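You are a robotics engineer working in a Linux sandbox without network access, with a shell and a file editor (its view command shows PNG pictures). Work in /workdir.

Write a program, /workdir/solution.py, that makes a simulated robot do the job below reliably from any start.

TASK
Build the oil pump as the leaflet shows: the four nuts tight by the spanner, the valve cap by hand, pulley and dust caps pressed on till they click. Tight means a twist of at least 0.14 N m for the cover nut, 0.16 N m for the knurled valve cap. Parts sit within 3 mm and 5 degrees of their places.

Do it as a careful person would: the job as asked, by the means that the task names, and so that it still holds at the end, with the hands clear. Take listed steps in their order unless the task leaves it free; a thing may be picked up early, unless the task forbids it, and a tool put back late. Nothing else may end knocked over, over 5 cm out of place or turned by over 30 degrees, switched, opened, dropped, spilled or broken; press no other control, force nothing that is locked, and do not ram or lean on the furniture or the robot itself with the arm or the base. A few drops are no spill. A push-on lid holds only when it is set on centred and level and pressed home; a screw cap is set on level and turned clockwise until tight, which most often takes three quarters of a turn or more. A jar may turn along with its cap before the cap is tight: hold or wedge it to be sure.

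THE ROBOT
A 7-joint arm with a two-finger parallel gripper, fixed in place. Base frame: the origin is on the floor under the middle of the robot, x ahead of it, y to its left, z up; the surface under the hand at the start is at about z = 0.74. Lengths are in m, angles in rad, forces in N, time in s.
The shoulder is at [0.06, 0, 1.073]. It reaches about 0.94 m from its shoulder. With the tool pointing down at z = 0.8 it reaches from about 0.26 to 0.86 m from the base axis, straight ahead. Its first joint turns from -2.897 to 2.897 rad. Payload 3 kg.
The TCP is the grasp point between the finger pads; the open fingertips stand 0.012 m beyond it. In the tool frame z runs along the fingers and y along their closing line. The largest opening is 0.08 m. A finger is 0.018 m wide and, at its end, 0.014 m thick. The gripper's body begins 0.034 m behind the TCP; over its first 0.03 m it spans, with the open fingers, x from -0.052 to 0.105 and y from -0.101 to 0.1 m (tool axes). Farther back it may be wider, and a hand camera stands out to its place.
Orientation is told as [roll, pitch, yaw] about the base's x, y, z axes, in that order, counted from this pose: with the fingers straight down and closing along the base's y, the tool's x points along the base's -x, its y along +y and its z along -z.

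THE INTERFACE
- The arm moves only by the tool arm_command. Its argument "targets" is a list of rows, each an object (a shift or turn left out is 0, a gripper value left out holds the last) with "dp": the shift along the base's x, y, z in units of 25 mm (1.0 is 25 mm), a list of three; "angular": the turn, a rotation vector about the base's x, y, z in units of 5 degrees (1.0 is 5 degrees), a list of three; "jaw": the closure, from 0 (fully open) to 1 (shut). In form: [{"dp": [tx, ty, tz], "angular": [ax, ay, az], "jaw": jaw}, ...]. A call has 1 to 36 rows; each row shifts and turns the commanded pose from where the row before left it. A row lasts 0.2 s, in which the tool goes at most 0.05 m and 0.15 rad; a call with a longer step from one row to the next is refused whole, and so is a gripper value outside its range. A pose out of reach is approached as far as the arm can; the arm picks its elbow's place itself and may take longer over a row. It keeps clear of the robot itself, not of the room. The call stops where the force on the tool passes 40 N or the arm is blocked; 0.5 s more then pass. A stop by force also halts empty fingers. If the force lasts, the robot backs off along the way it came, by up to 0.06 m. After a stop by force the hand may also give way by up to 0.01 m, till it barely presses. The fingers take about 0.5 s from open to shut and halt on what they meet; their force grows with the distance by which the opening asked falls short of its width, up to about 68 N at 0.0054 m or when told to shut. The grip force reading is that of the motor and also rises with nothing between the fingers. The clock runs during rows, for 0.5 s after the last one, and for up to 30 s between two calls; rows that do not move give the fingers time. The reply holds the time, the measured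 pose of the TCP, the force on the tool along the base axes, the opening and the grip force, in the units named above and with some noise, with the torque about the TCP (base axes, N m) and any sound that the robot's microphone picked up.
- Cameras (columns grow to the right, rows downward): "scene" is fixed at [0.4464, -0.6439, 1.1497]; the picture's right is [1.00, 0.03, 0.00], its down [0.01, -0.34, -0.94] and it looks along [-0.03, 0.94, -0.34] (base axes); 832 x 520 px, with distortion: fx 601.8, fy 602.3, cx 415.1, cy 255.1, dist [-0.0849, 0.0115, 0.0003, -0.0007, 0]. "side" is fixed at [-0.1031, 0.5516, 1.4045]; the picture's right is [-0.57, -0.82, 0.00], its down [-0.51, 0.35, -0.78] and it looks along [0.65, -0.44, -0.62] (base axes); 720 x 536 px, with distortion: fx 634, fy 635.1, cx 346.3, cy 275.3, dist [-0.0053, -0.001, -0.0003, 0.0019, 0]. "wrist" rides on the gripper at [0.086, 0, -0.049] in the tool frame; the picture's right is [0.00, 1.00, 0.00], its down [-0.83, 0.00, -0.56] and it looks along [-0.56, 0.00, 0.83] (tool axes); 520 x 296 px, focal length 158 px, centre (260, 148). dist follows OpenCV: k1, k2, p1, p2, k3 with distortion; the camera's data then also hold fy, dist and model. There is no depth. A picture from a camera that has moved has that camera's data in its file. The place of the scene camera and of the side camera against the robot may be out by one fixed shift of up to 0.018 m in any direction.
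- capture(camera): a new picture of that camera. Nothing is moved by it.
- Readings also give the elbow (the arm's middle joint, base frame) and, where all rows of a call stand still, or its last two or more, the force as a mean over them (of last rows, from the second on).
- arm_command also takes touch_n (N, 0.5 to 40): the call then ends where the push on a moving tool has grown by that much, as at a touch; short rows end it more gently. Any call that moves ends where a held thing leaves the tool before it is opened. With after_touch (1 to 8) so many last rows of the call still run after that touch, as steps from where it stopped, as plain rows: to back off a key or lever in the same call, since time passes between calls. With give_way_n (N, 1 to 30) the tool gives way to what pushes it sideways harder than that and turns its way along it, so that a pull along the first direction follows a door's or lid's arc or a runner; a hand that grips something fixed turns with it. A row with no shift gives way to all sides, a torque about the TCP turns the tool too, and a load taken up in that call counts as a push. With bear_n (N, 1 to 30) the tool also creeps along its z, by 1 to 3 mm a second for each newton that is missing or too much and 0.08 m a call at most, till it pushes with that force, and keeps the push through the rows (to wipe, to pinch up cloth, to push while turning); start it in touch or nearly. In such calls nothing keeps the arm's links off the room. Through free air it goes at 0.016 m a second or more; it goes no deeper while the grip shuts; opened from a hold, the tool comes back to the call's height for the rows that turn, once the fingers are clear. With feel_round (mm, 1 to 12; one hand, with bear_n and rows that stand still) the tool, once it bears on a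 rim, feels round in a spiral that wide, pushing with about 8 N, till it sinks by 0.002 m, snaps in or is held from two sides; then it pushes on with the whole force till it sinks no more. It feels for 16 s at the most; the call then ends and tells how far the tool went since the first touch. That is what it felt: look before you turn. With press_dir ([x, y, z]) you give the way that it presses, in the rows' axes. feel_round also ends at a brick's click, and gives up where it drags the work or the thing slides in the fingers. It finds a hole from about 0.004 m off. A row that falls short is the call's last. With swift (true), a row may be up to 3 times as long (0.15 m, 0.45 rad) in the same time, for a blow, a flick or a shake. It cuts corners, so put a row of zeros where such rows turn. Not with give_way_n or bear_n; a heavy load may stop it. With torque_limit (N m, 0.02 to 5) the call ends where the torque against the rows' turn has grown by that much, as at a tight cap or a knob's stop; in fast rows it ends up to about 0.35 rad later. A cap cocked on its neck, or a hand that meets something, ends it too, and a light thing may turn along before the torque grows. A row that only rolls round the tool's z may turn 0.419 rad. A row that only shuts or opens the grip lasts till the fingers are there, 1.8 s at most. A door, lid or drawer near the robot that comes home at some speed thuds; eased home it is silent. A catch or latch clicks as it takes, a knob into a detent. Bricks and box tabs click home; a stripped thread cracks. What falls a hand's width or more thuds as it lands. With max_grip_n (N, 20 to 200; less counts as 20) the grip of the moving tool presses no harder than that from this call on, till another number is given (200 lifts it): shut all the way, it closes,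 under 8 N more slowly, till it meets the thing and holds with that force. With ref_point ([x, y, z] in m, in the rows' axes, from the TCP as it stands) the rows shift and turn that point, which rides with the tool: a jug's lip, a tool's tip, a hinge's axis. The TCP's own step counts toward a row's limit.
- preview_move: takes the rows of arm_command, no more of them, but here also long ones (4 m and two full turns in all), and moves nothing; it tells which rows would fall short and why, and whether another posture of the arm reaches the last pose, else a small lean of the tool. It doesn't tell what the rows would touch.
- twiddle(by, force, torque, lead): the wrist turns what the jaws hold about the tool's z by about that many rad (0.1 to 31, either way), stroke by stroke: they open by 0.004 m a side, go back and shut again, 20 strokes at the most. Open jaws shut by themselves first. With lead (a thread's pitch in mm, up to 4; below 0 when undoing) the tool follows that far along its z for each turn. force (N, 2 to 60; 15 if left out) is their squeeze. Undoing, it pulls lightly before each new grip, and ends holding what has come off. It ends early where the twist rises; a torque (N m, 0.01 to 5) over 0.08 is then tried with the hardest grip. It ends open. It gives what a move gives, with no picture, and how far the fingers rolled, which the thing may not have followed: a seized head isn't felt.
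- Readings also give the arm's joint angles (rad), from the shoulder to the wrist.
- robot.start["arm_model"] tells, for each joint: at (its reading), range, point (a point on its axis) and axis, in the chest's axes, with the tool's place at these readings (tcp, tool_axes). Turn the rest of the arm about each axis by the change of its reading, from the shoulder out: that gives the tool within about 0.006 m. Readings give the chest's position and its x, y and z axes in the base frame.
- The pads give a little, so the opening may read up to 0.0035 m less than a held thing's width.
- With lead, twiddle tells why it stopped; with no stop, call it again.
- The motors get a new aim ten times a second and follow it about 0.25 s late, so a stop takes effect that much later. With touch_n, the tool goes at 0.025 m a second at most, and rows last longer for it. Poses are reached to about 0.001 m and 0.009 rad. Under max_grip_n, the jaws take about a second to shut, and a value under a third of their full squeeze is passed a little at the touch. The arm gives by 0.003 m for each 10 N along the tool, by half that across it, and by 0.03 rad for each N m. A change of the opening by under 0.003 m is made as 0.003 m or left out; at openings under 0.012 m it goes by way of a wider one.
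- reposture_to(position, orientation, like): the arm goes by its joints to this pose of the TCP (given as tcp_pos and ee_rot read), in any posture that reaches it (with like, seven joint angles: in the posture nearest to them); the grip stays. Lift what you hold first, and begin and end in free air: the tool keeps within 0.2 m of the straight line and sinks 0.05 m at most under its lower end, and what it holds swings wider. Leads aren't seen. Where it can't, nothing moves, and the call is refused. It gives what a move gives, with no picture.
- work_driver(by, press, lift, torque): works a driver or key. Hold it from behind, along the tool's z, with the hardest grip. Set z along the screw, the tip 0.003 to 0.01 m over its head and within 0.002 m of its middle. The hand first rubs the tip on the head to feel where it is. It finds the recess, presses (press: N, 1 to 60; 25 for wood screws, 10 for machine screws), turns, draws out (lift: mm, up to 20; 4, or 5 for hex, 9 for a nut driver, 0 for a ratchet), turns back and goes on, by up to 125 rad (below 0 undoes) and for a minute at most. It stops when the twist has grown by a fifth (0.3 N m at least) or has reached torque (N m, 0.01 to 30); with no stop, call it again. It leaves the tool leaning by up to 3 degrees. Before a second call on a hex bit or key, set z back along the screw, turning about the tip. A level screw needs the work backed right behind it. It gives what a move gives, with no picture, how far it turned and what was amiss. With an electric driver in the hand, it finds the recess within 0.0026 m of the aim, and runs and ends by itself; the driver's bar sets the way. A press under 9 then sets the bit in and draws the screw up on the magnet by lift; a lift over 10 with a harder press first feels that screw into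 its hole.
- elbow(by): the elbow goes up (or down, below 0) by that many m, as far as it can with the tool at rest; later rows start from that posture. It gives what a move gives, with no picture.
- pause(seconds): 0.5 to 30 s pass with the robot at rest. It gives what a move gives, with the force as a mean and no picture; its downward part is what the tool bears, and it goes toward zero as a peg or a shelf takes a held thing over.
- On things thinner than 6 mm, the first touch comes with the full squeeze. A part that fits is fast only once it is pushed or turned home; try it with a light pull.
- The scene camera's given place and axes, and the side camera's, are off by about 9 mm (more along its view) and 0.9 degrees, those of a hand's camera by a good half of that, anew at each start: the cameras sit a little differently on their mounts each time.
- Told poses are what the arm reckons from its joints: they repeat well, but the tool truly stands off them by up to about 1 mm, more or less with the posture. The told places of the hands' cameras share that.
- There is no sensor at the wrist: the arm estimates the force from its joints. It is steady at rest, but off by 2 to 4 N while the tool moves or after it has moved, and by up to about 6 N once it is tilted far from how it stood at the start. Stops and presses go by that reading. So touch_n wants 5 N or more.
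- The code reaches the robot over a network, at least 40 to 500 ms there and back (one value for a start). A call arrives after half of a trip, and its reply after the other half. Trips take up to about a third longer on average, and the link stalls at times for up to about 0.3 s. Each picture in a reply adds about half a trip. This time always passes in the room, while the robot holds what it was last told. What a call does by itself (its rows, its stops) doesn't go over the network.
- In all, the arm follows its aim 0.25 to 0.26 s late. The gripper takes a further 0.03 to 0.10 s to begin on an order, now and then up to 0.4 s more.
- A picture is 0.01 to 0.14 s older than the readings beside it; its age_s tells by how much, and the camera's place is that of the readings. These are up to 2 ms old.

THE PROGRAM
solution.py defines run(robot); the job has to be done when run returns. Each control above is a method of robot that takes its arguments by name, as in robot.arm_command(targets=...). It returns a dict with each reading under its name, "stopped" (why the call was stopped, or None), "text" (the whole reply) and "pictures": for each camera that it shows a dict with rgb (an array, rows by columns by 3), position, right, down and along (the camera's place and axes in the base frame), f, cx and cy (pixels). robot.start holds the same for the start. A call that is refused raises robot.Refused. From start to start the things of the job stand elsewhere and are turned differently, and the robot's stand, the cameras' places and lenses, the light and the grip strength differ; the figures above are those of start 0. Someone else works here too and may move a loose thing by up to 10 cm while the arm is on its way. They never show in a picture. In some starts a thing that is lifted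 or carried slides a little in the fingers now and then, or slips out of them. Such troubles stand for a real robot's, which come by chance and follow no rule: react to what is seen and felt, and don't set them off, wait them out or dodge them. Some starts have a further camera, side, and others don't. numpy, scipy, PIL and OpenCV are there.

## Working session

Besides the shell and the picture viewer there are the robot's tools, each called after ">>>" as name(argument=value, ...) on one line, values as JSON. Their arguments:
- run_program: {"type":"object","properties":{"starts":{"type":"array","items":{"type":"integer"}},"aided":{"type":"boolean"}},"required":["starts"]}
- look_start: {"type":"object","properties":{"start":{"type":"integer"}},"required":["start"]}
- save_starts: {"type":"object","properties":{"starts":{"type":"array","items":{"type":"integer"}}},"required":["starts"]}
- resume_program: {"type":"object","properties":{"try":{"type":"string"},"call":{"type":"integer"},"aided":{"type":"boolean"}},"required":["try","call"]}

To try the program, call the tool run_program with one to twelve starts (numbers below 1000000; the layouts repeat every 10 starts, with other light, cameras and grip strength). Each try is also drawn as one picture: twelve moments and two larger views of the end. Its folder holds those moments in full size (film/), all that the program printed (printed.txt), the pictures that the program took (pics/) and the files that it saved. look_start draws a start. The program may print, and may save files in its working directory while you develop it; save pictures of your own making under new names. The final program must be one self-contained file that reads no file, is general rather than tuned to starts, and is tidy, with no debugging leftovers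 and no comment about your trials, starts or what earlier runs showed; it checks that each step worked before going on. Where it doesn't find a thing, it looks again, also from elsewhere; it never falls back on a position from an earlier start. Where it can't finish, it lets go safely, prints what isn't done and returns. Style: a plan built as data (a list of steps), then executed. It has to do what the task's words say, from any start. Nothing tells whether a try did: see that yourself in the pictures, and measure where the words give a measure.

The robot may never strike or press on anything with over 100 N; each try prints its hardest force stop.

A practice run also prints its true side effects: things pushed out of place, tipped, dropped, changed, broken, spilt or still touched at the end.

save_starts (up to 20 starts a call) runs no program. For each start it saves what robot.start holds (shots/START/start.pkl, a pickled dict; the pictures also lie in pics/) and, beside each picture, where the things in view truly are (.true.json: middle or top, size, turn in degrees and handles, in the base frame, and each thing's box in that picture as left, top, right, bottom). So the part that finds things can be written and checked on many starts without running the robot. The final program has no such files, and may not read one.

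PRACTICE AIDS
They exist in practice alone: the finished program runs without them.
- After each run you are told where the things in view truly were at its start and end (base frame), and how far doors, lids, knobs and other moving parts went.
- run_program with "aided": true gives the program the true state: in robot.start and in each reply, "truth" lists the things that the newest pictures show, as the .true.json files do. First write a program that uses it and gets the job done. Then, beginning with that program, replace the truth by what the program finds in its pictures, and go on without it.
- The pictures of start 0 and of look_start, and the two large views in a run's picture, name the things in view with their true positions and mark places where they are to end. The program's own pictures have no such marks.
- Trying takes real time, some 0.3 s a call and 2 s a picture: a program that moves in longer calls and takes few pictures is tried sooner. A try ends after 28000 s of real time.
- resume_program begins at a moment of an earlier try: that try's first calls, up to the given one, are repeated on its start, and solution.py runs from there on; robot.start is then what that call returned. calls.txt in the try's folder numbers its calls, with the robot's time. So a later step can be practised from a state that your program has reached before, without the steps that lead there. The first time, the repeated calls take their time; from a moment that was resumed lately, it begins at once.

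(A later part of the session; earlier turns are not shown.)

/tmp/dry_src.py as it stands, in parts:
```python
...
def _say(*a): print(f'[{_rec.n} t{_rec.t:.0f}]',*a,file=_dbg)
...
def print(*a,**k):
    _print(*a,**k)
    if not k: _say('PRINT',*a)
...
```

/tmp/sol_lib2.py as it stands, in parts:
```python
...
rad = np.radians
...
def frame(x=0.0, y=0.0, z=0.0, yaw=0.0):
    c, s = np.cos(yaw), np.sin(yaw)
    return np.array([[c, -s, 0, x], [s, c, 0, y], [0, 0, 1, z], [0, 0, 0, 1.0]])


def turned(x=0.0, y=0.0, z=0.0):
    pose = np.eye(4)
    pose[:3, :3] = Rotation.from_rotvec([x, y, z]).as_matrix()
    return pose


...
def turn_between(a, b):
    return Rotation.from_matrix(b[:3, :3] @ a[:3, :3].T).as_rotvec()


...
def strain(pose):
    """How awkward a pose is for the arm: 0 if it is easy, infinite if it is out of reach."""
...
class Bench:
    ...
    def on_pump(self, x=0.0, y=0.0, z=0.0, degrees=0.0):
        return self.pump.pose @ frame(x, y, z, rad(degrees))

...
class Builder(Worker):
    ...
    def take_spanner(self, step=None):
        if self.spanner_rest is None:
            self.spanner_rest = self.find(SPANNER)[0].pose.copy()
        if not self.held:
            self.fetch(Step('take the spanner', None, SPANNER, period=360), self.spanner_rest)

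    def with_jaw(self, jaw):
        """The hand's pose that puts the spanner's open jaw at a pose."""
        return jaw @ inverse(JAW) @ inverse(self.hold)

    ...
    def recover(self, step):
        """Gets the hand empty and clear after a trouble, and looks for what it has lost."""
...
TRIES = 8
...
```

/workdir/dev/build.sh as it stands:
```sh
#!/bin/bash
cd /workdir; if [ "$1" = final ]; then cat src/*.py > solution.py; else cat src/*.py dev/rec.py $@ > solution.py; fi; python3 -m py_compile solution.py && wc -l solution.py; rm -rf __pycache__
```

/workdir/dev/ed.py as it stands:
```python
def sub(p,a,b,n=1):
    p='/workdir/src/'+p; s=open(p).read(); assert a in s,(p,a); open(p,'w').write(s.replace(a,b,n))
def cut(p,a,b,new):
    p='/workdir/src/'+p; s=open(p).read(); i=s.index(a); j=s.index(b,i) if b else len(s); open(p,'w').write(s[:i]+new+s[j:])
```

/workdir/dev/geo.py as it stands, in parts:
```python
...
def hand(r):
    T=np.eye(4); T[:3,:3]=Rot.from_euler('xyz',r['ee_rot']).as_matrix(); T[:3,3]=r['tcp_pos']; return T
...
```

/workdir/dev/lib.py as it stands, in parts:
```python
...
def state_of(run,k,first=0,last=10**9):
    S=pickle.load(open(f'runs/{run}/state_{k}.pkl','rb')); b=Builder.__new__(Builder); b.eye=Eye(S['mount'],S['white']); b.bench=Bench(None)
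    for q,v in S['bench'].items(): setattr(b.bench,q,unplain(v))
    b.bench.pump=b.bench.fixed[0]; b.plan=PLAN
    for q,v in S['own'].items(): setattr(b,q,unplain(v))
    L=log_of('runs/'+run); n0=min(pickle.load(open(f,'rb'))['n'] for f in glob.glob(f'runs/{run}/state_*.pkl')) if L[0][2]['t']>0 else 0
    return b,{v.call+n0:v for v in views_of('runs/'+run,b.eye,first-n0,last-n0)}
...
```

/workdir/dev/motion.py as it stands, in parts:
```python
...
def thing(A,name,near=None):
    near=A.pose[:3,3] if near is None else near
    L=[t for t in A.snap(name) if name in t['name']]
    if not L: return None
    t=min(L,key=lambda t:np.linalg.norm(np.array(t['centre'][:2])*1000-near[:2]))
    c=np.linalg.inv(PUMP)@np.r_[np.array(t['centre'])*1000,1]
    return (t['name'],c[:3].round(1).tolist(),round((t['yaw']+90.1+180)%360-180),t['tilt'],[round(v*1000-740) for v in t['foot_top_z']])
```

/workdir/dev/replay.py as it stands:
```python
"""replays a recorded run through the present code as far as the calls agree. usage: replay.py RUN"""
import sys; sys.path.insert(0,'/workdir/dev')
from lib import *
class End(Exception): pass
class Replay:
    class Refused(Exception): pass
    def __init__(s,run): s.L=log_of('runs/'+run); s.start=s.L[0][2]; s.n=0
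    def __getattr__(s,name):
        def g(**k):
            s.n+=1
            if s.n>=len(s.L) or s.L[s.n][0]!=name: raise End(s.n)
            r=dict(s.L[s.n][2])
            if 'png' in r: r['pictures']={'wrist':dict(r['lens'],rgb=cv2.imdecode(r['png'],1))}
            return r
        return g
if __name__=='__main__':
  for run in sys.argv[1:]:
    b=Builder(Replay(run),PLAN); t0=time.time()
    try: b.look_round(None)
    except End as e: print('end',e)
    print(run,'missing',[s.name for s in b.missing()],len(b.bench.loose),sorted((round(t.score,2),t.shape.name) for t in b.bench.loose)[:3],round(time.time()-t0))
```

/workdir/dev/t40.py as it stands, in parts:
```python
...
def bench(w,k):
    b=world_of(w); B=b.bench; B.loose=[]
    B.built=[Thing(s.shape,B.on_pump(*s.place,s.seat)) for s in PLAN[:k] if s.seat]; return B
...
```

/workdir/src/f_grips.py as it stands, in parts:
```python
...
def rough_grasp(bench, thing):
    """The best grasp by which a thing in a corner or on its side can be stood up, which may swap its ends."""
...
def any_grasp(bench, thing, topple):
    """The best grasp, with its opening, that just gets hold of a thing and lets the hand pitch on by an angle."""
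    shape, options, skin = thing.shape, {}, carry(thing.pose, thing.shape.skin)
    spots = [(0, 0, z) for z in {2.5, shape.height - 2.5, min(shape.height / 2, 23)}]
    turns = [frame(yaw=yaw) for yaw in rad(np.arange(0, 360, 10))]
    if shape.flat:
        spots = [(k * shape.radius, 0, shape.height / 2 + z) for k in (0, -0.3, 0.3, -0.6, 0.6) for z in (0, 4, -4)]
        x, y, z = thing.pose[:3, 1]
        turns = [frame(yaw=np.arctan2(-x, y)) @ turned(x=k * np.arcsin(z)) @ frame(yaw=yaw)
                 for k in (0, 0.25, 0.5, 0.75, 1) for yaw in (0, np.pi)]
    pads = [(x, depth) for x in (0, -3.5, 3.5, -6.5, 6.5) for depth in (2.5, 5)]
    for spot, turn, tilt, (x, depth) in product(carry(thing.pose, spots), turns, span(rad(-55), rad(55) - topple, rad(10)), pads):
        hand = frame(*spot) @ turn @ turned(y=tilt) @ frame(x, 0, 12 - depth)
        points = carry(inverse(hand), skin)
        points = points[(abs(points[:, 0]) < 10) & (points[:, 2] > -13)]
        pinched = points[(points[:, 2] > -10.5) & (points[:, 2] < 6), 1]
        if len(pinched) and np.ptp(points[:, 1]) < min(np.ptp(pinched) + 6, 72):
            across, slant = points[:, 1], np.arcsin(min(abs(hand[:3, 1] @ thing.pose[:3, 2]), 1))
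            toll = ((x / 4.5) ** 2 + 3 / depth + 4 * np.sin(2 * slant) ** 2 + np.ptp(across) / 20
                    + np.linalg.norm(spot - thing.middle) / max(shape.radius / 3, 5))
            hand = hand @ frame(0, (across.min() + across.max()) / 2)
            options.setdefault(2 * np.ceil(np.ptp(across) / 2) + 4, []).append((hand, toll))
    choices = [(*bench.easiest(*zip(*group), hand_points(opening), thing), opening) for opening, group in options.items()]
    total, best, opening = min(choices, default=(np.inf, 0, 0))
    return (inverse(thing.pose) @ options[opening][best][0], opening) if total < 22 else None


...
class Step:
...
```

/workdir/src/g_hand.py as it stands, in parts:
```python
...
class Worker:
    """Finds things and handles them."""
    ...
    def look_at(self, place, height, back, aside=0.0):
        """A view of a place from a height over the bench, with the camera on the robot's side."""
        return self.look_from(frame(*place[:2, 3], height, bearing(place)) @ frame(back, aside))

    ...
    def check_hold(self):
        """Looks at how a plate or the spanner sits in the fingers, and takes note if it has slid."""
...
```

```bash
cd /workdir && cat > /tmp/e4.py <<'EOF'
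import sys; sys.path.insert(0,'/workdir/dev')
from ed import *
sub('f_grips.py',"""        points = points[(abs(points[:, 0]) < 10) & (points[:, 2] > -13)]
        pinched = points[(points[:, 2] > -10.5) & (points[:, 2] < 6), 1]
        if len(pinched) and np.ptp(points[:, 1]) < min(np.ptp(pinched) + 6, 72):
            across, slant = points[:, 1], np.arcsin(min(abs(hand[:3, 1] @ thing.pose[:3, 2]), 1))
""","""        _, across, heights = points[(abs(points[:, 0]) < 10) & (points[:, 2] > (-40 if shape.flat else -13))].T
        pinched = across[(heights > -10.5) & (heights < 6)]
        if len(pinched) and np.ptp(across) < min(np.ptp(pinched) + 6, 1.25 * np.ptp(pinched), 72):
            slant = np.arcsin(min(abs(hand[:3, 1] @ thing.pose[:3, 2]), 1))
""")
sub('f_grips.py',"options.setdefault(2 * np.ceil(np.ptp(across) / 2) + 4, [])","options.setdefault(2 * np.ceil(np.ptp(across) / 2) + (8 if shape.flat else 4), [])")
EOF
python3 /tmp/e4.py
cat > dev/t49.py <<'EOF'
from lib import *
b,_=state_of('051_start54',16,10**8)
sp=b.held; b.held=None
for x,y,z,yaw,rx,ry in [(296.0,16.2,20.7,86.5,43.1,1.2),(296.9,12.2,17.4,84.2,33,-.6),(300.4,14.5,14.2,80.7,1.4,.6)]:
    sp.pose=b.bench.pump.pose@frame(x,y,z,rad(yaw))@turned(rad(rx),rad(ry)); sp.askew=True
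    t=time.time(); r=rough_grasp(b.bench,sp); a=any_grasp(b.bench,sp,0)
    f=lambda g:(g[:3,3].round(1),np.degrees(turn_between(np.eye(4),g)).round())
    print(r is not None and f(r), a and (f(a[0]),a[1]),time.time()-t)
EOF
python3 dev/t49.py
cat > dev/inject.py <<'EOF'

# ---- dev: drops made on purpose, to try the recovery (starts from 500 on)
if _START>=500:
    _rng=np.random.default_rng(_START); _todo=[None]; TRIES=5
    _SKIP={12,13,14}; _ONLY=None
    _c2=carry_out
    def _fake(b,step):
        b.take_spanner(); p=b.bench.on_pump(*step.place,74)
        _todo[0]=_todo[0] and int(_rng.integers(1,4))
        b.look_at(p,p[2,3]+55,75,35)
        for _ in range(2):
            hs=[b.with_jaw(b.bench.on_pump(*step.place,100,a)@frame(-20)) for a in _rng.permutation(24)*15]
            b.move(next(h for h in hs if strain(h)<1)); b.check_hold()
    def carry_out(b,step):
        k=_k[0]
        if k in _SKIP: _k[0]+=1; return True
        _todo[0]=1 if (step.shape and k!=15 or 16<=k<=20) and (not _ONLY or k in _ONLY) else None
        if 16<=k<=19: step=Step(step.name,_fake,place=step.place)
        ok=_c2(b,step)
        if not ok:
            _say('FAILED',k,step.name); print('FAILED',k)
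            try: b.recover(step)
            except Trouble: pass
        return True
    _mv=Worker.move
    def move(s,goal,width=None):
        if s.held and _todo[0]:
            _todo[0]-=1
            if _todo[0]: return _mv(s,goal,width)
            real=s.arm.robot
            class R:
                Refused=real.Refused
                def arm_command(q,targets,**k):
                    i=int(_rng.integers(1,len(targets))); rows=[dict(r) for r in targets[:i+2]]; rows[i]['jaw']=max(0,1-(s.arm.width+8)/80)
                    r=real.arm_command(targets=rows,**k); h=r.get('heard')
                    r=real.arm_command(targets=[{'jaw':1.0}]); r['stopped']='the held thing left the tool'
                    _say('INJECTED drop of',s.held.shape.name,'row',i,'of',len(targets),h); return r
            s.arm.robot=R()
            try: return _mv(s,goal,width)
            finally: s.arm.robot=real
        return _mv(s,goal,width)
    Worker.move=move
EOF
(python3 dev/replay.py 051_start50 051_start53 051_start57 &) ; timeout 500 python3 dev/dry.py 10 | tail -5; wait
```

```text
False ((array([-0.7,  5. ,  9.2]), array([-43.,  -6.,   1.])), np.float64(22.0)) 1.7416744232177734
False ((array([ 1.9,  5.7, 12.7]), array([-33.,  15.,  -4.])), np.float64(22.0)) 1.9291465282440186
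(array([ 0.,  0., 13.]), array([0., 0., 0.])) ((array([ 0.5,  0.3, 15.3]), array([-1.,  4., -0.])), np.float64(22.0)) 1.8552677631378174
the pump is built
world 10 time 1481 calls 1065 cpu 4
```

```bash
cd /workdir && sleep 100; timeout 500 python3 dev/replay.py 051_start52 051_start55; dev/build.sh dev/inject.py
```

```text
051_start52 missing [] 21 [(np.float64(0.92), 'nut'), (np.float64(0.95), 'short gear'), (np.float64(0.96), 'piston')] 30
051_start55 missing [] 21 [(np.float64(0.85), 'short gear'), (np.float64(0.87), 'spring'), (np.float64(0.9), 'bush')] 34
2049 solution.py
```

>>> run_program(starts=[510,511,512,513,514,515,516,517], aided=true)

```text
start 510: the program ran to its end; ended at 4780 s after 2841 calls; force stops 8, the hardest at 62 N; side effects: none; picture: runs/052_start510/film.png
truly, at the start (base frame, m): bronze bush middle [0.61, 0.187, 0.749], turned 179.0 degrees; dowel pin middle [0.356, -0.103, 0.765], turned -85.0 degrees; bronze bush middle [0.646, 0.154, 0.749], turned -109.0 degrees; dowel pin middle [0.361, -0.155, 0.765], turned -85.0 degrees; shaft seal middle [0.582, -0.002, 0.745], turned -87.0 degrees; gear chamber middle [0.353, 0.446, 0.764], turned -96.0 degrees; copper gasket middle [0.452, 0.436, 0.767], turned -96.0 degrees; pump cover middle [0.557, 0.426, 0.764], turned -96.0 degrees; long-shaft gear middle [0.404, 0.104, 0.779], turned -151.0 degrees; short-shaft gear middle [0.325, 0.126, 0.763], turned 132.0 degrees; valve piston middle [0.359, 0.238, 0.748], turned -173.0 degrees; valve spring middle [0.51, -0.141, 0.765], turned -85.0 degrees; cover nut middle [0.406, -0.099, 0.759], turned -85.0 degrees; cover nut middle [0.411, -0.15, 0.759], turned -85.0 degrees; cover nut middle [0.462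, 0.058, 0.755], turned 43.0 degrees; cover nut middle [0.46, -0.146, 0.759], turned -85.0 degrees
truly, at the end (base frame, m): bronze bush middle [0.485, 0.159, 0.771], turned 135.0 degrees; dowel pin middle [0.485, 0.186, 0.789], turned 2.0 degrees; bronze bush middle [0.485, 0.129, 0.771], turned 31.0 degrees; dowel pin middle [0.583, 0.166, 0.744], turned 129.0 degrees; shaft seal middle [0.485, 0.16, 0.823], turned 57.0 degrees; gear chamber middle [0.485, 0.144, 0.79], turned -90.0 degrees; copper gasket middle [0.485, 0.144, 0.801], turned -90.0 degrees; pump cover middle [0.485, 0.145, 0.812], turned -91.0 degrees; long-shaft gear middle [0.485, 0.159, 0.806], turned -151.0 degrees; short-shaft gear middle [0.485, 0.129, 0.79], turned 76.0 degrees; valve piston middle [0.485, 0.062, 0.768], turned -38.0 degrees; valve spring middle [0.485, 0.062, 0.787], turned 161.0 degrees; cover nut middle [0.406, -0.099, 0.759], turned -85.0 degrees; cover nut middle [0.411, -0.15, 0.759], turned -85.0 degrees; cover nut middle [0.504, 0.102, 0.82], turned -143.0 degrees; cover nut middle [0.46, -0.146, 0.759], turned -85.0 degrees
of the fingers
set in the long gear: the part has slipped out of the fingers
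set in the short gear: the fingers met something on their way to the short gear
set in the short gear: the arm was stopped on its way: out of reach, approached as far as the arm can
set in the short gear: the part has slipped out of the fingers
set in the short gear: the arm was stopped on its way: stopped in row 13: the force on the tool passed its limit at 45 N (the readings are from after the stop); the commanded pose is now the measured one
lay on the gasket: the part has slipped out of the fingers
lay on the gasket: the fingers met something on their way to the gasket
set on the cover: the part has slipped out of the fingers
run down a nut: the part has slipped out of the fingers
tighten a nut: the part has slipped out of the fingers
tighten a nut: the fingers did not close well on the spanner
tighten a nut: the fingers did not close well on the spanner
tighten a nut: the fingers did not close well on the spanner
the spanner has left its place
tighten a nut: the part has slipped out of the fingers
tighten a nut: the part has slipped out of the fingers
tighten a nut: the part has slipped out of the fingers
put the spanner back: the part has slipped out of the fingers
set in the piston: the part has slipped out of the fingers
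the piston has left its place
set in the piston: the fingers met something on their way to the piston
set in the piston: the arm was stopped on its way: out of reach, approached as far as the arm can
set in the spring: the part has slipped out of the fingers
screw on the valve cap: the part has slipped out of the fingers
screw on the valve cap: the fingers met something on their way to the valve cap
screw on the valve cap: the valve cap does not take the thread
screw on the valve cap: the valve cap does not take the thread
screw on the valve cap: the valve cap does not take the thread
FAILED 23
set in the shaft seal: the part has slipped out of the fingers
press on the pulley: the part has slipped out of the fingers
press on a dust cap: the part has slipped out of the fingers
press on a dust cap: the arm was stopped on its way: out of reach, approached as far as the arm can
press on a dust cap: the part has slipped out of the fingers
press on a dust cap: the arm was stopped on its way: out of reach, approached as far as the arm can
press on a dust cap: the fingers met something on their way to the dust cap
the dust cap has left its place
the pump is built

start 511: the program ran to its end; ended at 1841 s after 974 calls; force stops 4, the hardest at 40 N; side effects: none; picture: runs/052_start511/film.png
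truly, at the start (base frame, m): bronze bush middle [0.559, 0.029, 0.749], turned 125.0 degrees; dowel pin middle [0.331, -0.173, 0.765], turned -131.0 degrees; bronze bush middle [0.706, -0.175, 0.749], turned 93.0 degrees; dowel pin middle [0.296, -0.212, 0.765], turned -131.0 degrees; shaft seal middle [0.541, -0.165, 0.755], turned -139.0 degrees; gear chamber middle [0.748, 0.157, 0.764], turned -138.0 degrees; copper gasket middle [0.815, 0.082, 0.767], turned -138.0 degrees; pump cover middle [0.885, 0.004, 0.764], turned -138.0 degrees; long-shaft gear middle [0.468, -0.035, 0.779], turned 45.0 degrees; short-shaft gear middle [0.681, -0.243, 0.763], turned -40.0 degrees; valve piston middle [0.496, -0.088, 0.748], turned -50.0 degrees; valve spring middle [0.469, -0.105, 0.751], turned -87.0 degrees; cover nut middle [0.416, -0.071, 0.745], turned 152.0 degrees; cover nut middle [0.334, -0.245, 0.759], turned -131.0 degrees; cover nut middle [0.406, -0.239, 0.759], turned -131.0 degrees; cover nut middle [0.371, -0.278, 0.759], turned -131.0 degrees
truly, at the end (base frame, m): bronze bush middle [0.613, -0.145, 0.785], turned 117.0 degrees; dowel pin middle [0.651, -0.105, 0.789], turned 95.0 degrees; bronze bush middle [0.632, -0.124, 0.771], turned 26.0 degrees; dowel pin middle [0.475, -0.196, 0.744], turned -32.0 degrees; shaft seal middle [0.541, -0.165, 0.755], turned -139.0 degrees; gear chamber middle [0.622, -0.135, 0.79], turned -135.0 degrees; copper gasket middle [0.815, 0.082, 0.767], turned -138.0 degrees; pump cover middle [0.885, 0.004, 0.764], turned -138.0 degrees; long-shaft gear middle [0.537, -0.037, 0.754], turned 96.0 degrees; short-shaft gear middle [0.681, -0.243, 0.763], turned -40.0 degrees; valve piston middle [0.496, -0.088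, 0.748], turned -50.0 degrees; valve spring middle [0.493, -0.119, 0.745], turned -116.0 degrees; cover nut middle [0.416, -0.071, 0.745], turned 152.0 degrees; cover nut middle [0.334, -0.245, 0.759], turned -131.0 degrees; cover nut middle [0.421, -0.295, 0.759], turned -112.0 degrees; cover nut middle [0.371, -0.278, 0.759], turned -131.0 degrees
set in a bush: the part has slipped out of the fingers
set in a bush: the part has slipped out of the fingers
the nut has left its place
set in a dowel: the part has slipped out of the fingers
set in a dowel: the part has slipped out of the fingers
the dowel has left its place
set in a dowel: the arm was stopped on its way: stopped in row 19: the force on the tool passed its limit at 40 N (the readings are from after the stop); the commanded pose is now the measured one
set in a dowel: the arm was stopped on its way: stopped in row 7: the force on the tool passed its limit at 40 N (the readings are from after the stop); the commanded pose is now the measured one
set in a dowel: the part has slipped out of the fingers
the spring has left its place
set in a dowel: the arm was stopped on its way: stopped in row 19: the force on the tool passed its limit at 40 N (the readings are from after the stop); the commanded pose is now the measured one
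FAILED 5
set on the chamber: the part has slipped out of the fingers
the long gear has left its place
set in the long gear: the fingers met something on their way to the long gear
set in the long gear: the fingers met something on their way to the long gear
set in the long gear: the fingers did not close well on the long gear
set in the long gear: the fingers did not close well on the long gear
set in the long gear: the fingers did not close well on the long gear
FAILED 7
out(builder, step):
           ~~~~~~~~~^^^^^^^^^^^^^^^
  File "solution.py", line 2026, in carry_out
    ok=_c2(b,step)
  File "solution.py", line 1965, in carry_out
    return _carry(b,step)
  File "solution.py", line 1869, in carry_out
    step.action(builder, step)
    ~~~~~~~~~~~^^^^^^^^^^^^^^^
  File "solution.py", line 1590, in set_in
    goal = self.bring(step)
  File "solution.py", line 1535, in bring
    goal, over = self.fetch(step, self.goal_of(step)), frame(z=step.entry - step.release + 4)
                                  ~~~~~~~~~~~~^^^^^^
  File "solution.py", line 1495, in goal_of
    mate = next(thing for thing in self.bench.built if thing.shape is LONG_GEAR)
StopIteration

start 512: the program ran to its end; ended at 8972 s after 4926 calls; force stops 1, the hardest at 40 N; side effects: pump idler gear on the floor; picture: runs/052_start512/film.png
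truly, at the start (base frame, m): bronze bush middle [0.623, 0.42, 0.763], turned -89.0 degrees; dowel pin middle [0.358, 0.016, 0.765], turned -88.0 degrees; bronze bush middle [0.415, 0.245, 0.749], turned 75.0 degrees; dowel pin middle [0.36, -0.036, 0.765], turned -88.0 degrees; shaft seal middle [0.418, 0.089, 0.745], turned 160.0 degrees; gear chamber middle [0.399, 0.505, 0.764], turned -89.0 degrees; copper gasket middle [0.499, 0.506, 0.767], turned -89.0 degrees; pump cover middle [0.604, 0.507, 0.764], turned -89.0 degrees; long-shaft gear middle [0.594, 0.231, 0.779], turned 73.0 degrees; short-shaft gear middle [0.338, 0.225, 0.763], turned 140.0 degrees; valve piston middle [0.705, 0.212, 0.748], turned 122.0 degrees; valve spring middle [0.357, 0.11, 0.751], turned -161.0 degrees; cover nut middle [0.396, 0.161, 0.745], turned 112.0 degrees; cover nut middle [0.41, -0.034, 0.759], turned -88.0 degrees; cover nut middle [0.535, 0.138, 0.755], turned -107.0 degrees; cover nut middle [0.46, -0.032, 0.759], turned -88.0 degrees
truly, at the end (base frame, m): bronze bush middle [0.535, 0.229, 0.771], turned -103.0 degrees; dowel pin middle [0.535, 0.286, 0.789], turned 103.0 degrees; bronze bush middle [0.535, 0.259, 0.771], turned 69.0 degrees; dowel pin middle [0.535, 0.202, 0.789], turned -124.0 degrees; shaft seal middle [0.536, 0.259, 0.823], turned 170.0 degrees; gear chamber middle [0.535, 0.244, 0.79], turned -90.0 degrees; copper gasket middle [0.535, 0.244, 0.801], turned -90.0 degrees; pump cover middle [0.536, 0.244, 0.812], turned -90.0 degrees; long-shaft gear middle [0.536, 0.259, 0.806], turned 75.0 degrees; short-shaft gear middle [-0.33, 1.29, 0.017], turned -126.0 degrees; valve piston middle [0.535, 0.162, 0.768], turned 17.0 degrees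; valve spring middle [0.535, 0.162, 0.787], turned 164.0 degrees; cover nut middle [0.554, 0.202, 0.82], turned -9.0 degrees; cover nut middle [0.41, -0.034, 0.759], turned -88.0 degrees; cover nut middle [0.611, 0.1, 0.745], turned -130.0 degrees; cover nut middle [0.46, -0.032, 0.759], turned -88.0 degrees
well on the spanner
tighten a nut: the fingers did not close well on the spanner
tighten a nut: the fingers did not close well on the spanner
tighten a nut: the fingers did not close well on the spanner
FAILED 18
tighten a nut: the fingers did not close well on the spanner
tighten a nut: the fingers did not close well on the spanner
tighten a nut: the fingers did not close well on the spanner
tighten a nut: the fingers did not close well on the spanner
tighten a nut: the fingers did not close well on the spanner
FAILED 19
put the spanner back: the fingers did not close well on the spanner
put the spanner back: the fingers did not close well on the spanner
put the spanner back: the fingers did not close well on the spanner
put the spanner back: the fingers did not close well on the spanner
put the spanner back: the fingers did not close well on the spanner
FAILED 20
set in the piston: the part has slipped out of the fingers
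set in the spring: the part has slipped out of the fingers
screw on the valve cap: the part has slipped out of the fingers
the valve cap has left its place
screw on the valve cap: the valve cap does not take the thread
screw on the valve cap: the valve cap does not take the thread
screw on the valve cap: the part has slipped out of the fingers
screw on the valve cap: the fingers met something on their way to the valve cap
FAILED 23
set in the shaft seal: the part has slipped out of the fingers
the pulley has left its place
press on the pulley: the fingers did not close well on the pulley
press on the pulley: the fingers did not close well on the pulley
press on the pulley: the fingers did not close well on the pulley
the pulley has left its place
press on the pulley: the fingers did not close well on the pulley
press on the pulley: the fingers did not close well on the pulley
FAILED 26
press on a dust cap: the part has slipped out of the fingers
the dust cap has left its place
press on a dust cap: there is no good hold on the dust cap
press on a dust cap: there is no good hold on the dust cap
press on a dust cap: there is no good hold on the dust cap
press on a dust cap: there is no good hold on the dust cap
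FAILED 27
press on a dust cap: the part has slipped out of the fingers
press on a dust cap: there is no good hold on the dust cap
press on a dust cap: there is no good hold on the dust cap
press on a dust cap: there is no good hold on the dust cap
press on a dust cap: there is no good hold on the dust cap
FAILED 28
the pump is built

start 513: the program ran to its end; ended at 5368 s after 3222 calls; force stops 1, the hardest at 40 N; side effects: pump piston on the floor; picture: runs/052_start513/film.png
truly, at the start (base frame, m): bronze bush middle [0.724, 0.442, 0.763], turned -91.0 degrees; dowel pin middle [0.463, 0.045, 0.765], turned -92.0 degrees; bronze bush middle [0.496, 0.221, 0.749], turned 92.0 degrees; dowel pin middle [0.461, -0.007, 0.765], turned -92.0 degrees; shaft seal middle [0.687, 0.284, 0.745], turned 22.0 degrees; gear chamber middle [0.503, 0.533, 0.764], turned -91.0 degrees; copper gasket middle [0.603, 0.531, 0.767], turned -91.0 degrees; pump cover middle [0.708, 0.529, 0.764], turned -91.0 degrees; long-shaft gear middle [0.506, 0.272, 0.779], turned -73.0 degrees; short-shaft gear middle [0.395, 0.182, 0.763], turned -58.0 degrees; valve piston middle [0.441, 0.268, 0.748], turned -139.0 degrees; valve spring middle [0.773, -0.024, 0.751], turned 66.0 degrees; cover nut middle [0.444, 0.233, 0.745], turned 113.0 degrees; cover nut middle [0.511, -0.01, 0.759], turned -92.0 degrees; cover nut middle [0.563, 0.04, 0.759], turned -92.0 degrees; cover nut middle [0.561, -0.012, 0.759], turned -92.0 degrees
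truly, at the end (base frame, m): bronze bush middle [0.585, 0.229, 0.771], turned 167.0 degrees; dowel pin middle [0.585, 0.286, 0.789], turned -169.0 degrees; bronze bush middle [0.585, 0.259, 0.771], turned 135.0 degrees; dowel pin middle [0.585, 0.202, 0.789], turned -150.0 degrees; shaft seal middle [0.585, 0.26, 0.823], turned -129.0 degrees; gear chamber middle [0.585, 0.245, 0.79], turned -90.0 degrees; copper gasket middle [0.585, 0.244, 0.801], turned -90.0 degrees; pump cover middle [0.585, 0.245, 0.812], turned -91.0 degrees; long-shaft gear middle [0.586, 0.26, 0.806], turned -105.0 degrees; short-shaft gear middle [0.235, 0.047, 0.063], turned 137.0 degrees; valve piston middle [0.228, 0.347, 0.006], turned -171.0 degrees; valve spring middle [0.585, 0.163, 0.771], turned -39.0 degrees; cover nut middle [0.604, 0.202, 0.82], turned -68.0 degrees; cover nut middle [0.511, -0.01, 0.759], turned -92.0 degrees; cover nut middle [0.563, 0.04, 0.759], turned -92.0 degrees; cover nut middle [0.561, -0.012, 0.759], turned -92.0 degrees
the bush has left its place
set in a bush: things have been moved
set in a bush: the part has slipped out of the fingers
set in a bush: the part has slipped out of the fingers
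set in a dowel: the part has slipped out of the fingers
set in a dowel: the part has slipped out of the fingers
set on the chamber: the part has slipped out of the fingers
set in the long gear: the part has slipped out of the fingers
set in the short gear: the part has slipped out of the fingers
set in the short gear: the fingers did not close well on the short gear
set in the short gear: the fingers did not close well on the short gear
set in the short gear: the fingers did not close well on the short gear
set in the short gear: the fingers did not close well on the short gear
FAILED 8
lay on the gasket: the part has slipped out of the fingers
set on the cover: the part has slipped out of the fingers
run down a nut: the part has slipped out of the fingers
tighten a nut: the part has slipped out of the fingers
tighten a nut: the part has slipped out of the fingers
tighten a nut: the part has slipped out of the fingers
tighten a nut: the part has slipped out of the fingers
put the spanner back: the part has slipped out of the fingers
set in the piston: there is no room to take the piston
set in the piston: there is no room to take the piston
set in the piston: there is no room to take the piston
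set in the piston: there is no room to take the piston
set in the piston: there is no room to take the piston
FAILED 21
set in the spring: the part has slipped out of the fingers
the spring has left its place
set in the spring: the spring is not in its place
set in the spring: there is no room to take the spring
set in the spring: there is no room to take the spring
set in the spring: there is no room to take the spring
FAILED 22
screw on the valve cap: the part has slipped out of the fingers
set in the shaft seal: the part has slipped out of the fingers
press on the pulley: the part has slipped out of the fingers
press on a dust cap: the part has slipped out of the fingers
the dust cap has left its place
press on a dust cap: the part has slipped out of the fingers
the pump is built

start 514: the program ran to its end; ended at 6046 s after 2851 calls; force stops 6, the hardest at 40 N; side effects: pump dowel on the floor; picture: runs/052_start514/film.png
truly, at the start (base frame, m): bronze bush middle [0.255, 0.436, 0.749], turned -83.0 degrees; dowel pin middle [0.332, 0.33, 0.765], turned -53.0 degrees; bronze bush middle [0.108, 0.412, 0.749], turned 50.0 degrees; dowel pin middle [0.363, 0.288, 0.765], turned -53.0 degrees; shaft seal middle [0.371, 0.545, 0.745], turned -152.0 degrees; gear chamber middle [-0.046, 0.66, 0.764], turned -50.0 degrees; copper gasket middle [0.03, 0.725, 0.767], turned -50.0 degrees; pump cover middle [0.11, 0.793, 0.764], turned -49.0 degrees; long-shaft gear middle [0.172, 0.45, 0.779], turned 105.0 degrees; short-shaft gear middle [0.079, 0.622, 0.767], turned -50.0 degrees; valve piston middle [0.292, 0.634, 0.748], turned 5.0 degrees; valve spring middle [0.403, 0.629, 0.751], turned 117.0 degrees; cover nut middle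 [0.176, 0.38, 0.745], turned -99.0 degrees; cover nut middle [0.403, 0.318, 0.759], turned -53.0 degrees; cover nut middle [0.412, 0.39, 0.759], turned -53.0 degrees; cover nut middle [0.443, 0.348, 0.759], turned -53.0 degrees
truly, at the end (base frame, m): 
set in a bush: the part has slipped out of the fingers
set in a bush: the part has slipped out of the fingers
set in a dowel: the part has slipped out of the fingers
set in a dowel: no dowel is to be seen
set in a dowel: there is no room to take the dowel
set in a dowel: there is no room to take the dowel
set in a dowel: there is no room to take the dowel
set in a dowel: there is no room to take the dowel
FAILED 5
set on the chamber: the part has slipped out of the fingers
set on the chamber: the fingers met something on their way to the chamber
set in the long gear: the part has slipped out of the fingers
set in the short gear: the part has slipped out of the fingers
lay on the gasket: the part has slipped out of the fingers
the gasket has left its place
the gasket has left its place
lay on the gasket: things have been moved
the gasket has left its place
the gasket has left its place
the gasket has left its place
lay on the gasket: the fingers did not close well on the gasket
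lay on the gasket: the part has slipped out of the fingers
set on the cover: the part has slipped out of the fingers
run down a nut: the part has slipped out of the fingers
run down a nut: the fingers met something on their way to the nut
run down a nut: the fingers did not close well on the nut
the nut has left its place
tighten a nut: the part has slipped out of the fingers
tighten a nut: the part has slipped out of the fingers
tighten a nut: the part has slipped out of the fingers
tighten a nut: the part has slipped out of the fingers
put the spanner back: the part has slipped out of the fingers
set in the piston: the part has slipped out of the fingers
set in the spring: the part has slipped out of the fingers
screw on the valve cap: the part has slipped out of the fingers
set in the shaft seal: the part has slipped out of the fingers
press on the pulley: the part has slipped out of the fingers
press on a dust cap: the part has slipped out of the fingers
the dust cap has left its place
press on a dust cap: the part has slipped out of the fingers
the pump is built

start 515: the program ran to its end; ended at 3608 s after 2102 calls; force stops 4, the hardest at 52 N; side effects: pump dust cap is still touched; picture: runs/052_start515/film.png
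truly, at the start (base frame, m): bronze bush middle [0.152, 0.77, 0.763], turned -48.0 degrees; dowel pin middle [0.317, 0.336, 0.765], turned -37.0 degrees; bronze bush middle [0.162, 0.572, 0.759], turned -88.0 degrees; dowel pin middle [0.358, 0.304, 0.765], turned -37.0 degrees; shaft seal middle [0.361, 0.678, 0.745], turned 26.0 degrees; gear chamber middle [-0.072, 0.687, 0.764], turned -48.0 degrees; copper gasket middle [0.003, 0.754, 0.767], turned -48.0 degrees; pump cover middle [0.081, 0.823, 0.764], turned -48.0 degrees; long-shaft gear middle [0.307, 0.621, 0.779], turned 53.0 degrees; short-shaft gear middle [0.16, 0.449, 0.763], turned -35.0 degrees; valve piston middle [0.19, 0.399, 0.748], turned 79.0 degrees; valve spring middle [0.086, 0.5, 0.751], turned 56.0 degrees; cover nut middle [0.347, 0.375, 0.759], turned -37.0 degrees; cover nut middle [0.388, 0.344, 0.759], turned -37.0 degrees; cover nut middle [0.277, 0.512, 0.755], turned -53.0 degrees; cover nut middle [0.418, 0.384, 0.759], turned -37.0 degrees
truly, at the end (base frame, m): bronze bush middle [0.252, 0.576, 0.771], turned -32.0 degrees; dowel pin middle [0.212, 0.616, 0.789], turned -96.0 degrees; bronze bush middle [0.231, 0.597, 0.771], turned -120.0 degrees; dowel pin middle [0.271, 0.557, 0.789], turned -87.0 degrees; shaft seal middle [0.231, 0.598, 0.823], turned 26.0 degrees; gear chamber middle [0.242, 0.587, 0.79], turned 135.0 degrees; copper gasket middle [0.242, 0.587, 0.801], turned -45.0 degrees; pump cover middle [0.241, 0.587, 0.812], turned -45.0 degrees; long-shaft gear middle [0.231, 0.598, 0.806], turned 59.0 degrees; short-shaft gear middle [0.252, 0.576, 0.79], turned -19.0 degrees; valve piston middle [0.299, 0.528, 0.768], turned 137.0 degrees; valve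 spring middle [0.299, 0.529, 0.787], turned 84.0 degrees; cover nut middle [0.411, 0.447, 0.759], turned -24.0 degrees; cover nut middle [0.388, 0.344, 0.759], turned -37.0 degrees; cover nut middle [0.284, 0.57, 0.82], turned -142.0 degrees; cover nut middle [0.419, 0.384, 0.759], turned -37.0 degrees
rt has slipped out of the fingers
set in a bush: the part has slipped out of the fingers
the bush has left its place
the nut has left its place
set in a dowel: the part has slipped out of the fingers
set in a dowel: the part has slipped out of the fingers
set on the chamber: the part has slipped out of the fingers
set in the long gear: the part has slipped out of the fingers
set in the short gear: the part has slipped out of the fingers
lay on the gasket: the part has slipped out of the fingers
set on the cover: the part has slipped out of the fingers
run down a nut: the part has slipped out of the fingers
tighten a nut: the part has slipped out of the fingers
tighten a nut: the part has slipped out of the fingers
tighten a nut: the fingers met something on their way to the spanner
tighten a nut: the part has slipped out of the fingers
tighten a nut: the part has slipped out of the fingers
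put the spanner back: the part has slipped out of the fingers
put the spanner back: the fingers met something on their way to the spanner
set in the piston: the part has slipped out of the fingers
set in the spring: the part has slipped out of the fingers
screw on the valve cap: the part has slipped out of the fingers
set in the shaft seal: the part has slipped out of the fingers
press on the pulley: the part has slipped out of the fingers
press on a dust cap: the part has slipped out of the fingers
press on a dust cap: the dust cap did not click
press on a dust cap: the part has slipped out of the fingers
press on a dust cap: the arm was stopped on its way: stopped in row 20: the arm was blocked (forearm on something outside); the commanded pose is now the measured one
press on a dust cap: the arm was stopped on its way: stopped in row 8: the arm was blocked (forearm on something outside); the commanded pose is now the measured one
press on a dust cap: the arm was stopped on its way: stopped in row 8: the arm was blocked (forearm on something outside); the commanded pose is now the measured one
press on a dust cap: the arm was stopped on its way: stopped in row 8: the arm was blocked (forearm on something outside); the commanded pose is now the measured one
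FAILED 28
the pump is built
the arm was stopped on its way: stopped in row 7: the arm was blocked (forearm on something outside); the commanded pose is now the measured one
the arm was stopped on its way: stopped in row 8: the arm was blocked (forearm on something outside); the commanded pose is now the measured one

start 516: the program ran to its end; ended at 5751 s after 3235 calls; force stops 1, the hardest at 40 N; side effects: none; picture: runs/052_start516/film.png
truly, at the start (base frame, m): bronze bush middle [0.466, 0.557, 0.749], turned 88.0 degrees; dowel pin middle [0.435, 0.31, 0.765], turned -53.0 degrees; bronze bush middle [0.278, 0.429, 0.749], turned 39.0 degrees; dowel pin middle [0.467, 0.268, 0.765], turned -53.0 degrees; shaft seal middle [0.474, 0.436, 0.751], turned -117.0 degrees; gear chamber middle [0.088, 0.601, 0.764], turned -39.0 degrees; copper gasket middle [0.15, 0.679, 0.767], turned -39.0 degrees; pump cover middle [0.216, 0.76, 0.764], turned -39.0 degrees; long-shaft gear middle [0.219, 0.403, 0.779], turned -172.0 degrees; short-shaft gear middle [0.297, 0.324, 0.763], turned 134.0 degrees; valve piston middle [0.504, 0.492, 0.748], turned -94.0 degrees; valve spring middle [0.332, 0.553, 0.761], turned -137.0 degrees; cover nut middle [0.264, 0.363, 0.745], turned -119.0 degrees; cover nut middle [0.507, 0.298, 0.759], turned -53.0 degrees; cover nut middle [0.429, 0.429, 0.755], turned 150.0 degrees; cover nut middle [0.547, 0.328, 0.759], turned -53.0 degrees
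truly, at the end (base frame, m): bronze bush middle [0.373, 0.526, 0.771], turned 92.0 degrees; dowel pin middle [0.353, 0.545, 0.789], turned -145.0 degrees; bronze bush middle [0.393, 0.505, 0.771], turned 103.0 degrees; dowel pin middle [0.413, 0.486, 0.789], turned -77.0 degrees; shaft seal middle [0.373, 0.527, 0.823], turned 24.0 degrees; gear chamber middle [0.383, 0.515, 0.79], turned -45.0 degrees; copper gasket middle [0.383, 0.515, 0.801], turned -45.0 degrees; pump cover middle [0.383, 0.516, 0.812], turned -45.0 degrees; long-shaft gear middle [0.373, 0.526, 0.806], turned -165.0 degrees; short-shaft gear middle [0.394, 0.505, 0.79], turned 180.0 degrees; valve piston middle [0.534, 0.652, 0.746], turned 63.0 degrees; valve spring middle [0.441, 0.457, 0.771], turned 158.0 degrees; cover nut middle [0.264, 0.363, 0.745], turned -119.0 degrees; cover nut middle [0.507, 0.298, 0.759], turned -53.0 degrees; cover nut middle [0.426, 0.499, 0.82], turned 22.0 degrees; cover nut middle [0.547, 0.328, 0.759], turned -53.0 degrees
set in a bush: the part has slipped out of the fingers
set in a bush: the part has slipped out of the fingers
set in a dowel: the part has slipped out of the fingers
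set in a dowel: the part has slipped out of the fingers
the dowel has left its place
set on the chamber: the part has slipped out of the fingers
set in the long gear: the part has slipped out of the fingers
set in the long gear: the part has slipped out of the fingers
set in the long gear: the part has slipped out of the fingers
set in the long gear: the fingers did not close well on the long gear
set in the short gear: the part has slipped out of the fingers
lay on the gasket: the part has slipped out of the fingers
set on the cover: the part has slipped out of the fingers
run down a nut: the part has slipped out of the fingers
tighten a nut: the part has slipped out of the fingers
tighten a nut: the part has slipped out of the fingers
tighten a nut: the part has slipped out of the fingers
tighten a nut: the part has slipped out of the fingers
put the spanner back: the part has slipped out of the fingers
put the spanner back: the part has slipped out of the fingers
set in the piston: the fingers did not close well on the piston
set in the piston: the fingers met something on their way to the piston
set in the piston: the fingers met something on their way to the piston
set in the piston: the arm was stopped on its way: out of reach, approached as far as the arm can
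set in the piston: the fingers did not close well on the piston
FAILED 21
set in the spring: the part has slipped out of the fingers
the piston has left its place
set in the spring: things have been moved
set in the spring: the part has slipped out of the fingers
set in the spring: the spring is not in its place
set in the spring: no spring is to be seen
FAILED 22
screw on the valve cap: the part has slipped out of the fingers
set in the shaft seal: the part has slipped out of the fingers
press on the pulley: the part has slipped out of the fingers
press on a dust cap: the part has slipped out of the fingers
press on a dust cap: the arm was stopped on its way: out of reach, approached as far as the arm can
the dust cap has left its place
the dust cap has left its place
press on a dust cap: the part has slipped out of the fingers
the pump is built

start 517: the program ran to its end; ended at 5471 s after 2822 calls; force stops 3, the hardest at 40 N; side effects: pump idler gear on the floor; picture: runs/052_start517/film.png
truly, at the start (base frame, m): bronze bush middle [0.27, 0.743, 0.763], turned -43.0 degrees; dowel pin middle [0.397, 0.235, 0.765], turned -32.0 degrees; bronze bush middle [0.243, 0.513, 0.759], turned -160.0 degrees; dowel pin middle [0.441, 0.208, 0.765], turned -32.0 degrees; shaft seal middle [0.257, 0.335, 0.745], turned -35.0 degrees; gear chamber middle [0.163, 0.424, 0.75], turned 17.0 degrees; copper gasket middle [0.123, 0.712, 0.767], turned -43.0 degrees; pump cover middle [0.194, 0.789, 0.764], turned -43.0 degrees; long-shaft gear middle [0.132, 0.561, 0.783], turned -43.0 degrees; short-shaft gear middle [0.31, 0.378, 0.763], turned 168.0 degrees; valve piston middle [0.483, 0.588, 0.748], turned 61.0 degrees; valve spring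 middle [0.378, 0.594, 0.751], turned -134.0 degrees; cover nut middle [0.423, 0.278, 0.759], turned -32.0 degrees; cover nut middle [0.467, 0.25, 0.759], turned -32.0 degrees; cover nut middle [0.363, 0.416, 0.755], turned 29.0 degrees; cover nut middle [0.494, 0.292, 0.759], turned -32.0 degrees
truly, at the end (base frame, m): bronze bush middle [0.323, 0.505, 0.771], turned -14.0 degrees; dowel pin middle [0.287, 0.48, 0.768], turned -104.0 degrees; bronze bush middle [0.301, 0.526, 0.771], turned -145.0 degrees; dowel pin middle [0.441, 0.208, 0.765], turned -32.0 degrees; shaft seal middle [0.257, 0.335, 0.745], turned -35.0 degrees; gear chamber middle [0.311, 0.516, 0.79], turned -45.0 degrees; copper gasket middle [0.311, 0.516, 0.801], turned 135.0 degrees; pump cover middle [0.311, 0.516, 0.812], turned -45.0 degrees; long-shaft gear middle [0.301, 0.526, 0.806], turned -135.0 degrees; short-shaft gear middle [0.145, 0.343, 0.017], turned 116.0 degrees; valve piston middle [0.483, 0.588, 0.748], turned 61.0 degrees; valve spring middle [0.378, 0.594, 0.751], turned -134.0 degrees; cover nut middle [0.423, 0.278, 0.759], turned -32.0 degrees; cover nut middle [0.467, 0.25, 0.759], turned -32.0 degrees; cover nut middle [0.355, 0.499, 0.82], turned -94.0 degrees; cover nut middle [0.494, 0.292, 0.759], turned -32.0 degrees
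d as far as the arm can
set in the shaft seal: the arm was stopped on its way: out of reach, approached as far as the arm can
set in the shaft seal: the arm was stopped on its way: out of reach, approached as far as the arm can
set in the shaft seal: the arm was stopped on its way: out of reach, approached as far as the arm can
set in the shaft seal: the arm was stopped on its way: out of reach, approached as far as the arm can
FAILED 24
press the seal home: the arm was stopped on its way: out of reach, approached as far as the arm can
press the seal home: the arm was stopped on its way: out of reach, approached as far as the arm can
press the seal home: the arm was stopped on its way: out of reach, approached as far as the arm can
press the seal home: the arm was stopped on its way: out of reach, approached as far as the arm can
press the seal home: the arm was stopped on its way: out of reach, approached as far as the arm can
FAILED 25
press on the pulley: the arm was stopped on its way: out of reach, approached as far as the arm can
press on the pulley: the arm was stopped on its way: out of reach, approached as far as the arm can
press on the pulley: the arm was stopped on its way: out of reach, approached as far as the arm can
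press on the pulley: the arm was stopped on its way: out of reach, approached as far as the arm can
press on the pulley: the arm was stopped on its way: out of reach, approached as far as the arm can
FAILED 26
press on a dust cap: the arm was stopped on its way: out of reach, approached as far as the arm can
press on a dust cap: the arm was stopped on its way: out of reach, approached as far as the arm can
press on a dust cap: the arm was stopped on its way: out of reach, approached as far as the arm can
press on a dust cap: the arm was stopped on its way: out of reach, approached as far as the arm can
press on a dust cap: the arm was stopped on its way: out of reach, approached as far as the arm can
FAILED 27
press on a dust cap: the arm was stopped on its way: out of reach, approached as far as the arm can
press on a dust cap: the arm was stopped on its way: out of reach, approached as far as the arm can
press on a dust cap: the arm was stopped on its way: out of reach, approached as far as the arm can
press on a dust cap: the arm was stopped on its way: out of reach, approached as far as the arm can
press on a dust cap: the arm was stopped on its way: out of reach, approached as far as the arm can
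FAILED 28
the pump is built
```

```bash
cd /workdir; cp -r src dev/old/src_052; for s in 510 511 512 513 514 515 516 517; do echo "--$s"; grep -n "passed its limit\|blocked\|out of reach" runs/052_start$s/dbg.txt | grep -v PRINT | cut -c1-170 | sed 's/stopped in //; s/(the readings.*stop)//; s/the force on the tool passed its limit at/F/; s/, approached as far as the arm can//' | head -9; done; cat dev/t43.py
```

```text
--510
88:[502 t769]    stop:   ['out of reach'] z33.1 [-2.1, 1.3, -0.7] w14.1
89:[503 t770]    stop:   ['out of reach'] z29.1 [0.7, 1.9, -2.5] w14.1
90:[504 t772]    stop:   ['out of reach'] z29.6 [0.0, 0.8, -2.9] w14.1
91:[505 t773]    stop:   ['out of reach'] z29.8 [-1.3, 0.5, -2.2] w14.1
92:[506 t774]    stop:   ['out of reach'] z26.9 [-1.6, 0.1, -2.8] w14.1
97:[532 t817]    stop:   ['out of reach'] z21.7 [-0.6, 1.5, -2.0] w14.1
102:[556 t858]    stop:   ['out of reach'] z33.4 [-1.4, -0.8, -2.2] w14.1
103:[557 t859]    stop:   ['out of reach'] z30.2 [-0.8, -1.2, -2.5] w14.1
104:[558 t860]    stop:   ['out of reach'] z31.2 [-0.7, 0.0, -3.4] w14.1
--511
76:[425 t646]    stop: row 19: F 40 N    z60.3 [0.4, 0.6, 0.5] w6.2
79:[426 t648]    stop: row 7: F 40 N    z60.2 [1.0, 0.7, 1.9] w6.2
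109:[616 t933]    stop: row 19: F 40 N    z57.2 [1.9, -0.1, 0.8] w6.2
114:[617 t935]    stop: row 7: F 40 N    z60.5 [-0.4, 0.0, 2.2] w6.2
--512
68:[366 t596]    stop: row 16: F 40 N    z54.8 [0.8, 1.3, -4.2] w6.1
137:[737 t1212]    stop:   ['out of reach'] z110.6 [1.4, -0.7, -0.8] w70.3
140:[738 t1212]    stop:   ['out of reach'] z110.8 [0.6, 0.5, -0.5] w70.3
185:[935 t1616]    stop:   ['out of reach'] z217.2 [-0.5, -1.3, -2.0] w18.0
188:[936 t1617]    stop:   ['out of reach'] z217.9 [-0.6, -1.5, -1.7] w18.0
--513
324:[1835 t3003]    stop: row 5: F 40 N    z13.0 [0.5, -0.4, 0.0] w24.0
--514
176:[938 t2002]    stop: row 12: F 40 N    z13.8 [0.0, -2.5, -1.0] w1.9
200:[1031 t2226]    stop: row 1: F 40 N    z12.5 [-0.1, -1.2, -2.0] w65.1
205:[1048 t2256]    stop: row 3: F 40 N    z12.5 [-0.9, -1.4, -3.2] w68.0
256:[1345 t2906]    stop: row 13: F 40 N    z32.7 [-5.7, -1.0, 2.8] w21.9
257:[1346 t2907]    stop: row 3: F 40 N    z37.6 [-4.6, 0.4, 2.6] w21.9
258:[1347 t2909]    stop: row 4: F 40 N    z42.2 [-4.4, 0.8, 2.4] w21.9
--515
226:[1194 t2028]    stop: row 6: F 52 N    z74.5 [-0.4, 1.6, 0.2] w22.0
227:[1195 t2029]    stop: row 3: F 48 N    z80.6 [0.7, -0.5, 1.5] w22.0
228:[1196 t2030]    stop: row 3: F 51 N    z80.1 [0.7, 0.3, -0.1] w22.0
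229:[1197 t2031]    stop: row 3: F 48 N    z80.8 [-1.6, 2.1, 0.7] w22.0
419:[2095 t3588]    stop: row 20: the arm was blocked (forearm on something outside)   z69.1 [-1.7, -0.2, 1.4] w17.0
422:[2096 t3592]    stop: row 8: the arm was blocked (forearm on something outside)   z68.5 [0.0, 0.7, 1.8] w17.0
425:[2097 t3595]    stop: row 8: the arm was blocked (forearm on something outside)   z66.7 [-2.0, 0.1, 1.3] w17.0
428:[2098 t3597]    stop: row 8: the arm was blocked (forearm on something outside)   z59.5 [-1.5, 0.2, 2.1] w16.9
433:[2099 t3600]    stop: row 7: the arm was blocked (forearm on something outside)   z65.8 [-0.3, -0.1, 1.9] w16.9
--516
382:[1938 t3520]    stop:   ['out of reach'] z163.6 [-0.7, 0.3, -2.5] w18.1
385:[1939 t3521]    stop:   ['out of reach'] z164.0 [-0.7, 1.3, -3.2] w18.1
491:[2611 t4663]    stop: row 10: F 40 N    z99.7 [-0.1, 1.3, -0.8] w16.5
536:[2878 t5166]    stop:   ['out of reach'] z118.8 [-2.1, 0.3, -1.7] w24.0
539:[2879 t5167]    stop:   ['out of reach'] z119.0 [-2.1, 0.7, -1.9] w24.0
--517
194:[1062 t2171]    stop: row 19: F 40 N    z123.1 [2.8, -2.2, -2.7] w17.8
195:[1063 t2172]    stop: row 3: F 40 N    z128.6 [-0.7, -1.5, 0.7] w17.8
196:[1064 t2174]    stop: row 2: the arm was blocked   z130.6 [2.3, -0.3, -3.5] w17.8
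197:[1065 t2175]    stop: row 2: the arm was blocked (hand on something outside)   z133.8 [1.0, 0.2, -2.3] w17.8
198:[1066 t2176]    stop: row 2: the arm was blocked (hand on something outside)   z135.9 [1.0, 0.2, -2.3] w17.8
249:[1288 t2654]    stop: row 3: F 40 N    z12.7 [0.6, -0.7, -0.3] w67.9
390:[2402 t4941]    stop:   ['out of reach'] z342.2 [0.4, 0.7, -2.7] w2.1
392:[2403 t4942]    stop:   ['out of reach'] z341.6 [1.2, 0.3, -2.4] w2.1
393:[2407 t4950]    stop:   ['out of reach'] z365.6 [-0.6, 0.3, -0.1] w2.1
from lib import *
def dump(run,a,b):
    L=log_of('runs/'+run); P=None
    for i in range(a,b+1):
        n,k,r=L[i]
        if 'tcp_pos' not in r: continue
        H=hand_of(r); w=np.degrees(turn_between(np.eye(4),frame(yaw=-yaw_of(H))@H))
        print(i,n,{q:v for q,v in k.items() if q!='targets'},len(k.get('targets',[])),fmt(H),w[:2].round(0),'w%.1f'%(r['gripper_width']*1000),r['contact_force'],r.get('finger_force'),np.array(r['joint angles']),'wr %.0f st %.0f'%(np.degrees(wrist(H)),stretch(H)),(r.get('stopped') or '')[:40],[(q,r[q]) for q in r if q.startswith('out of')])
if __name__=='__main__':
    dump(sys.argv[1],int(sys.argv[2]),int(sys.argv[3]))
```

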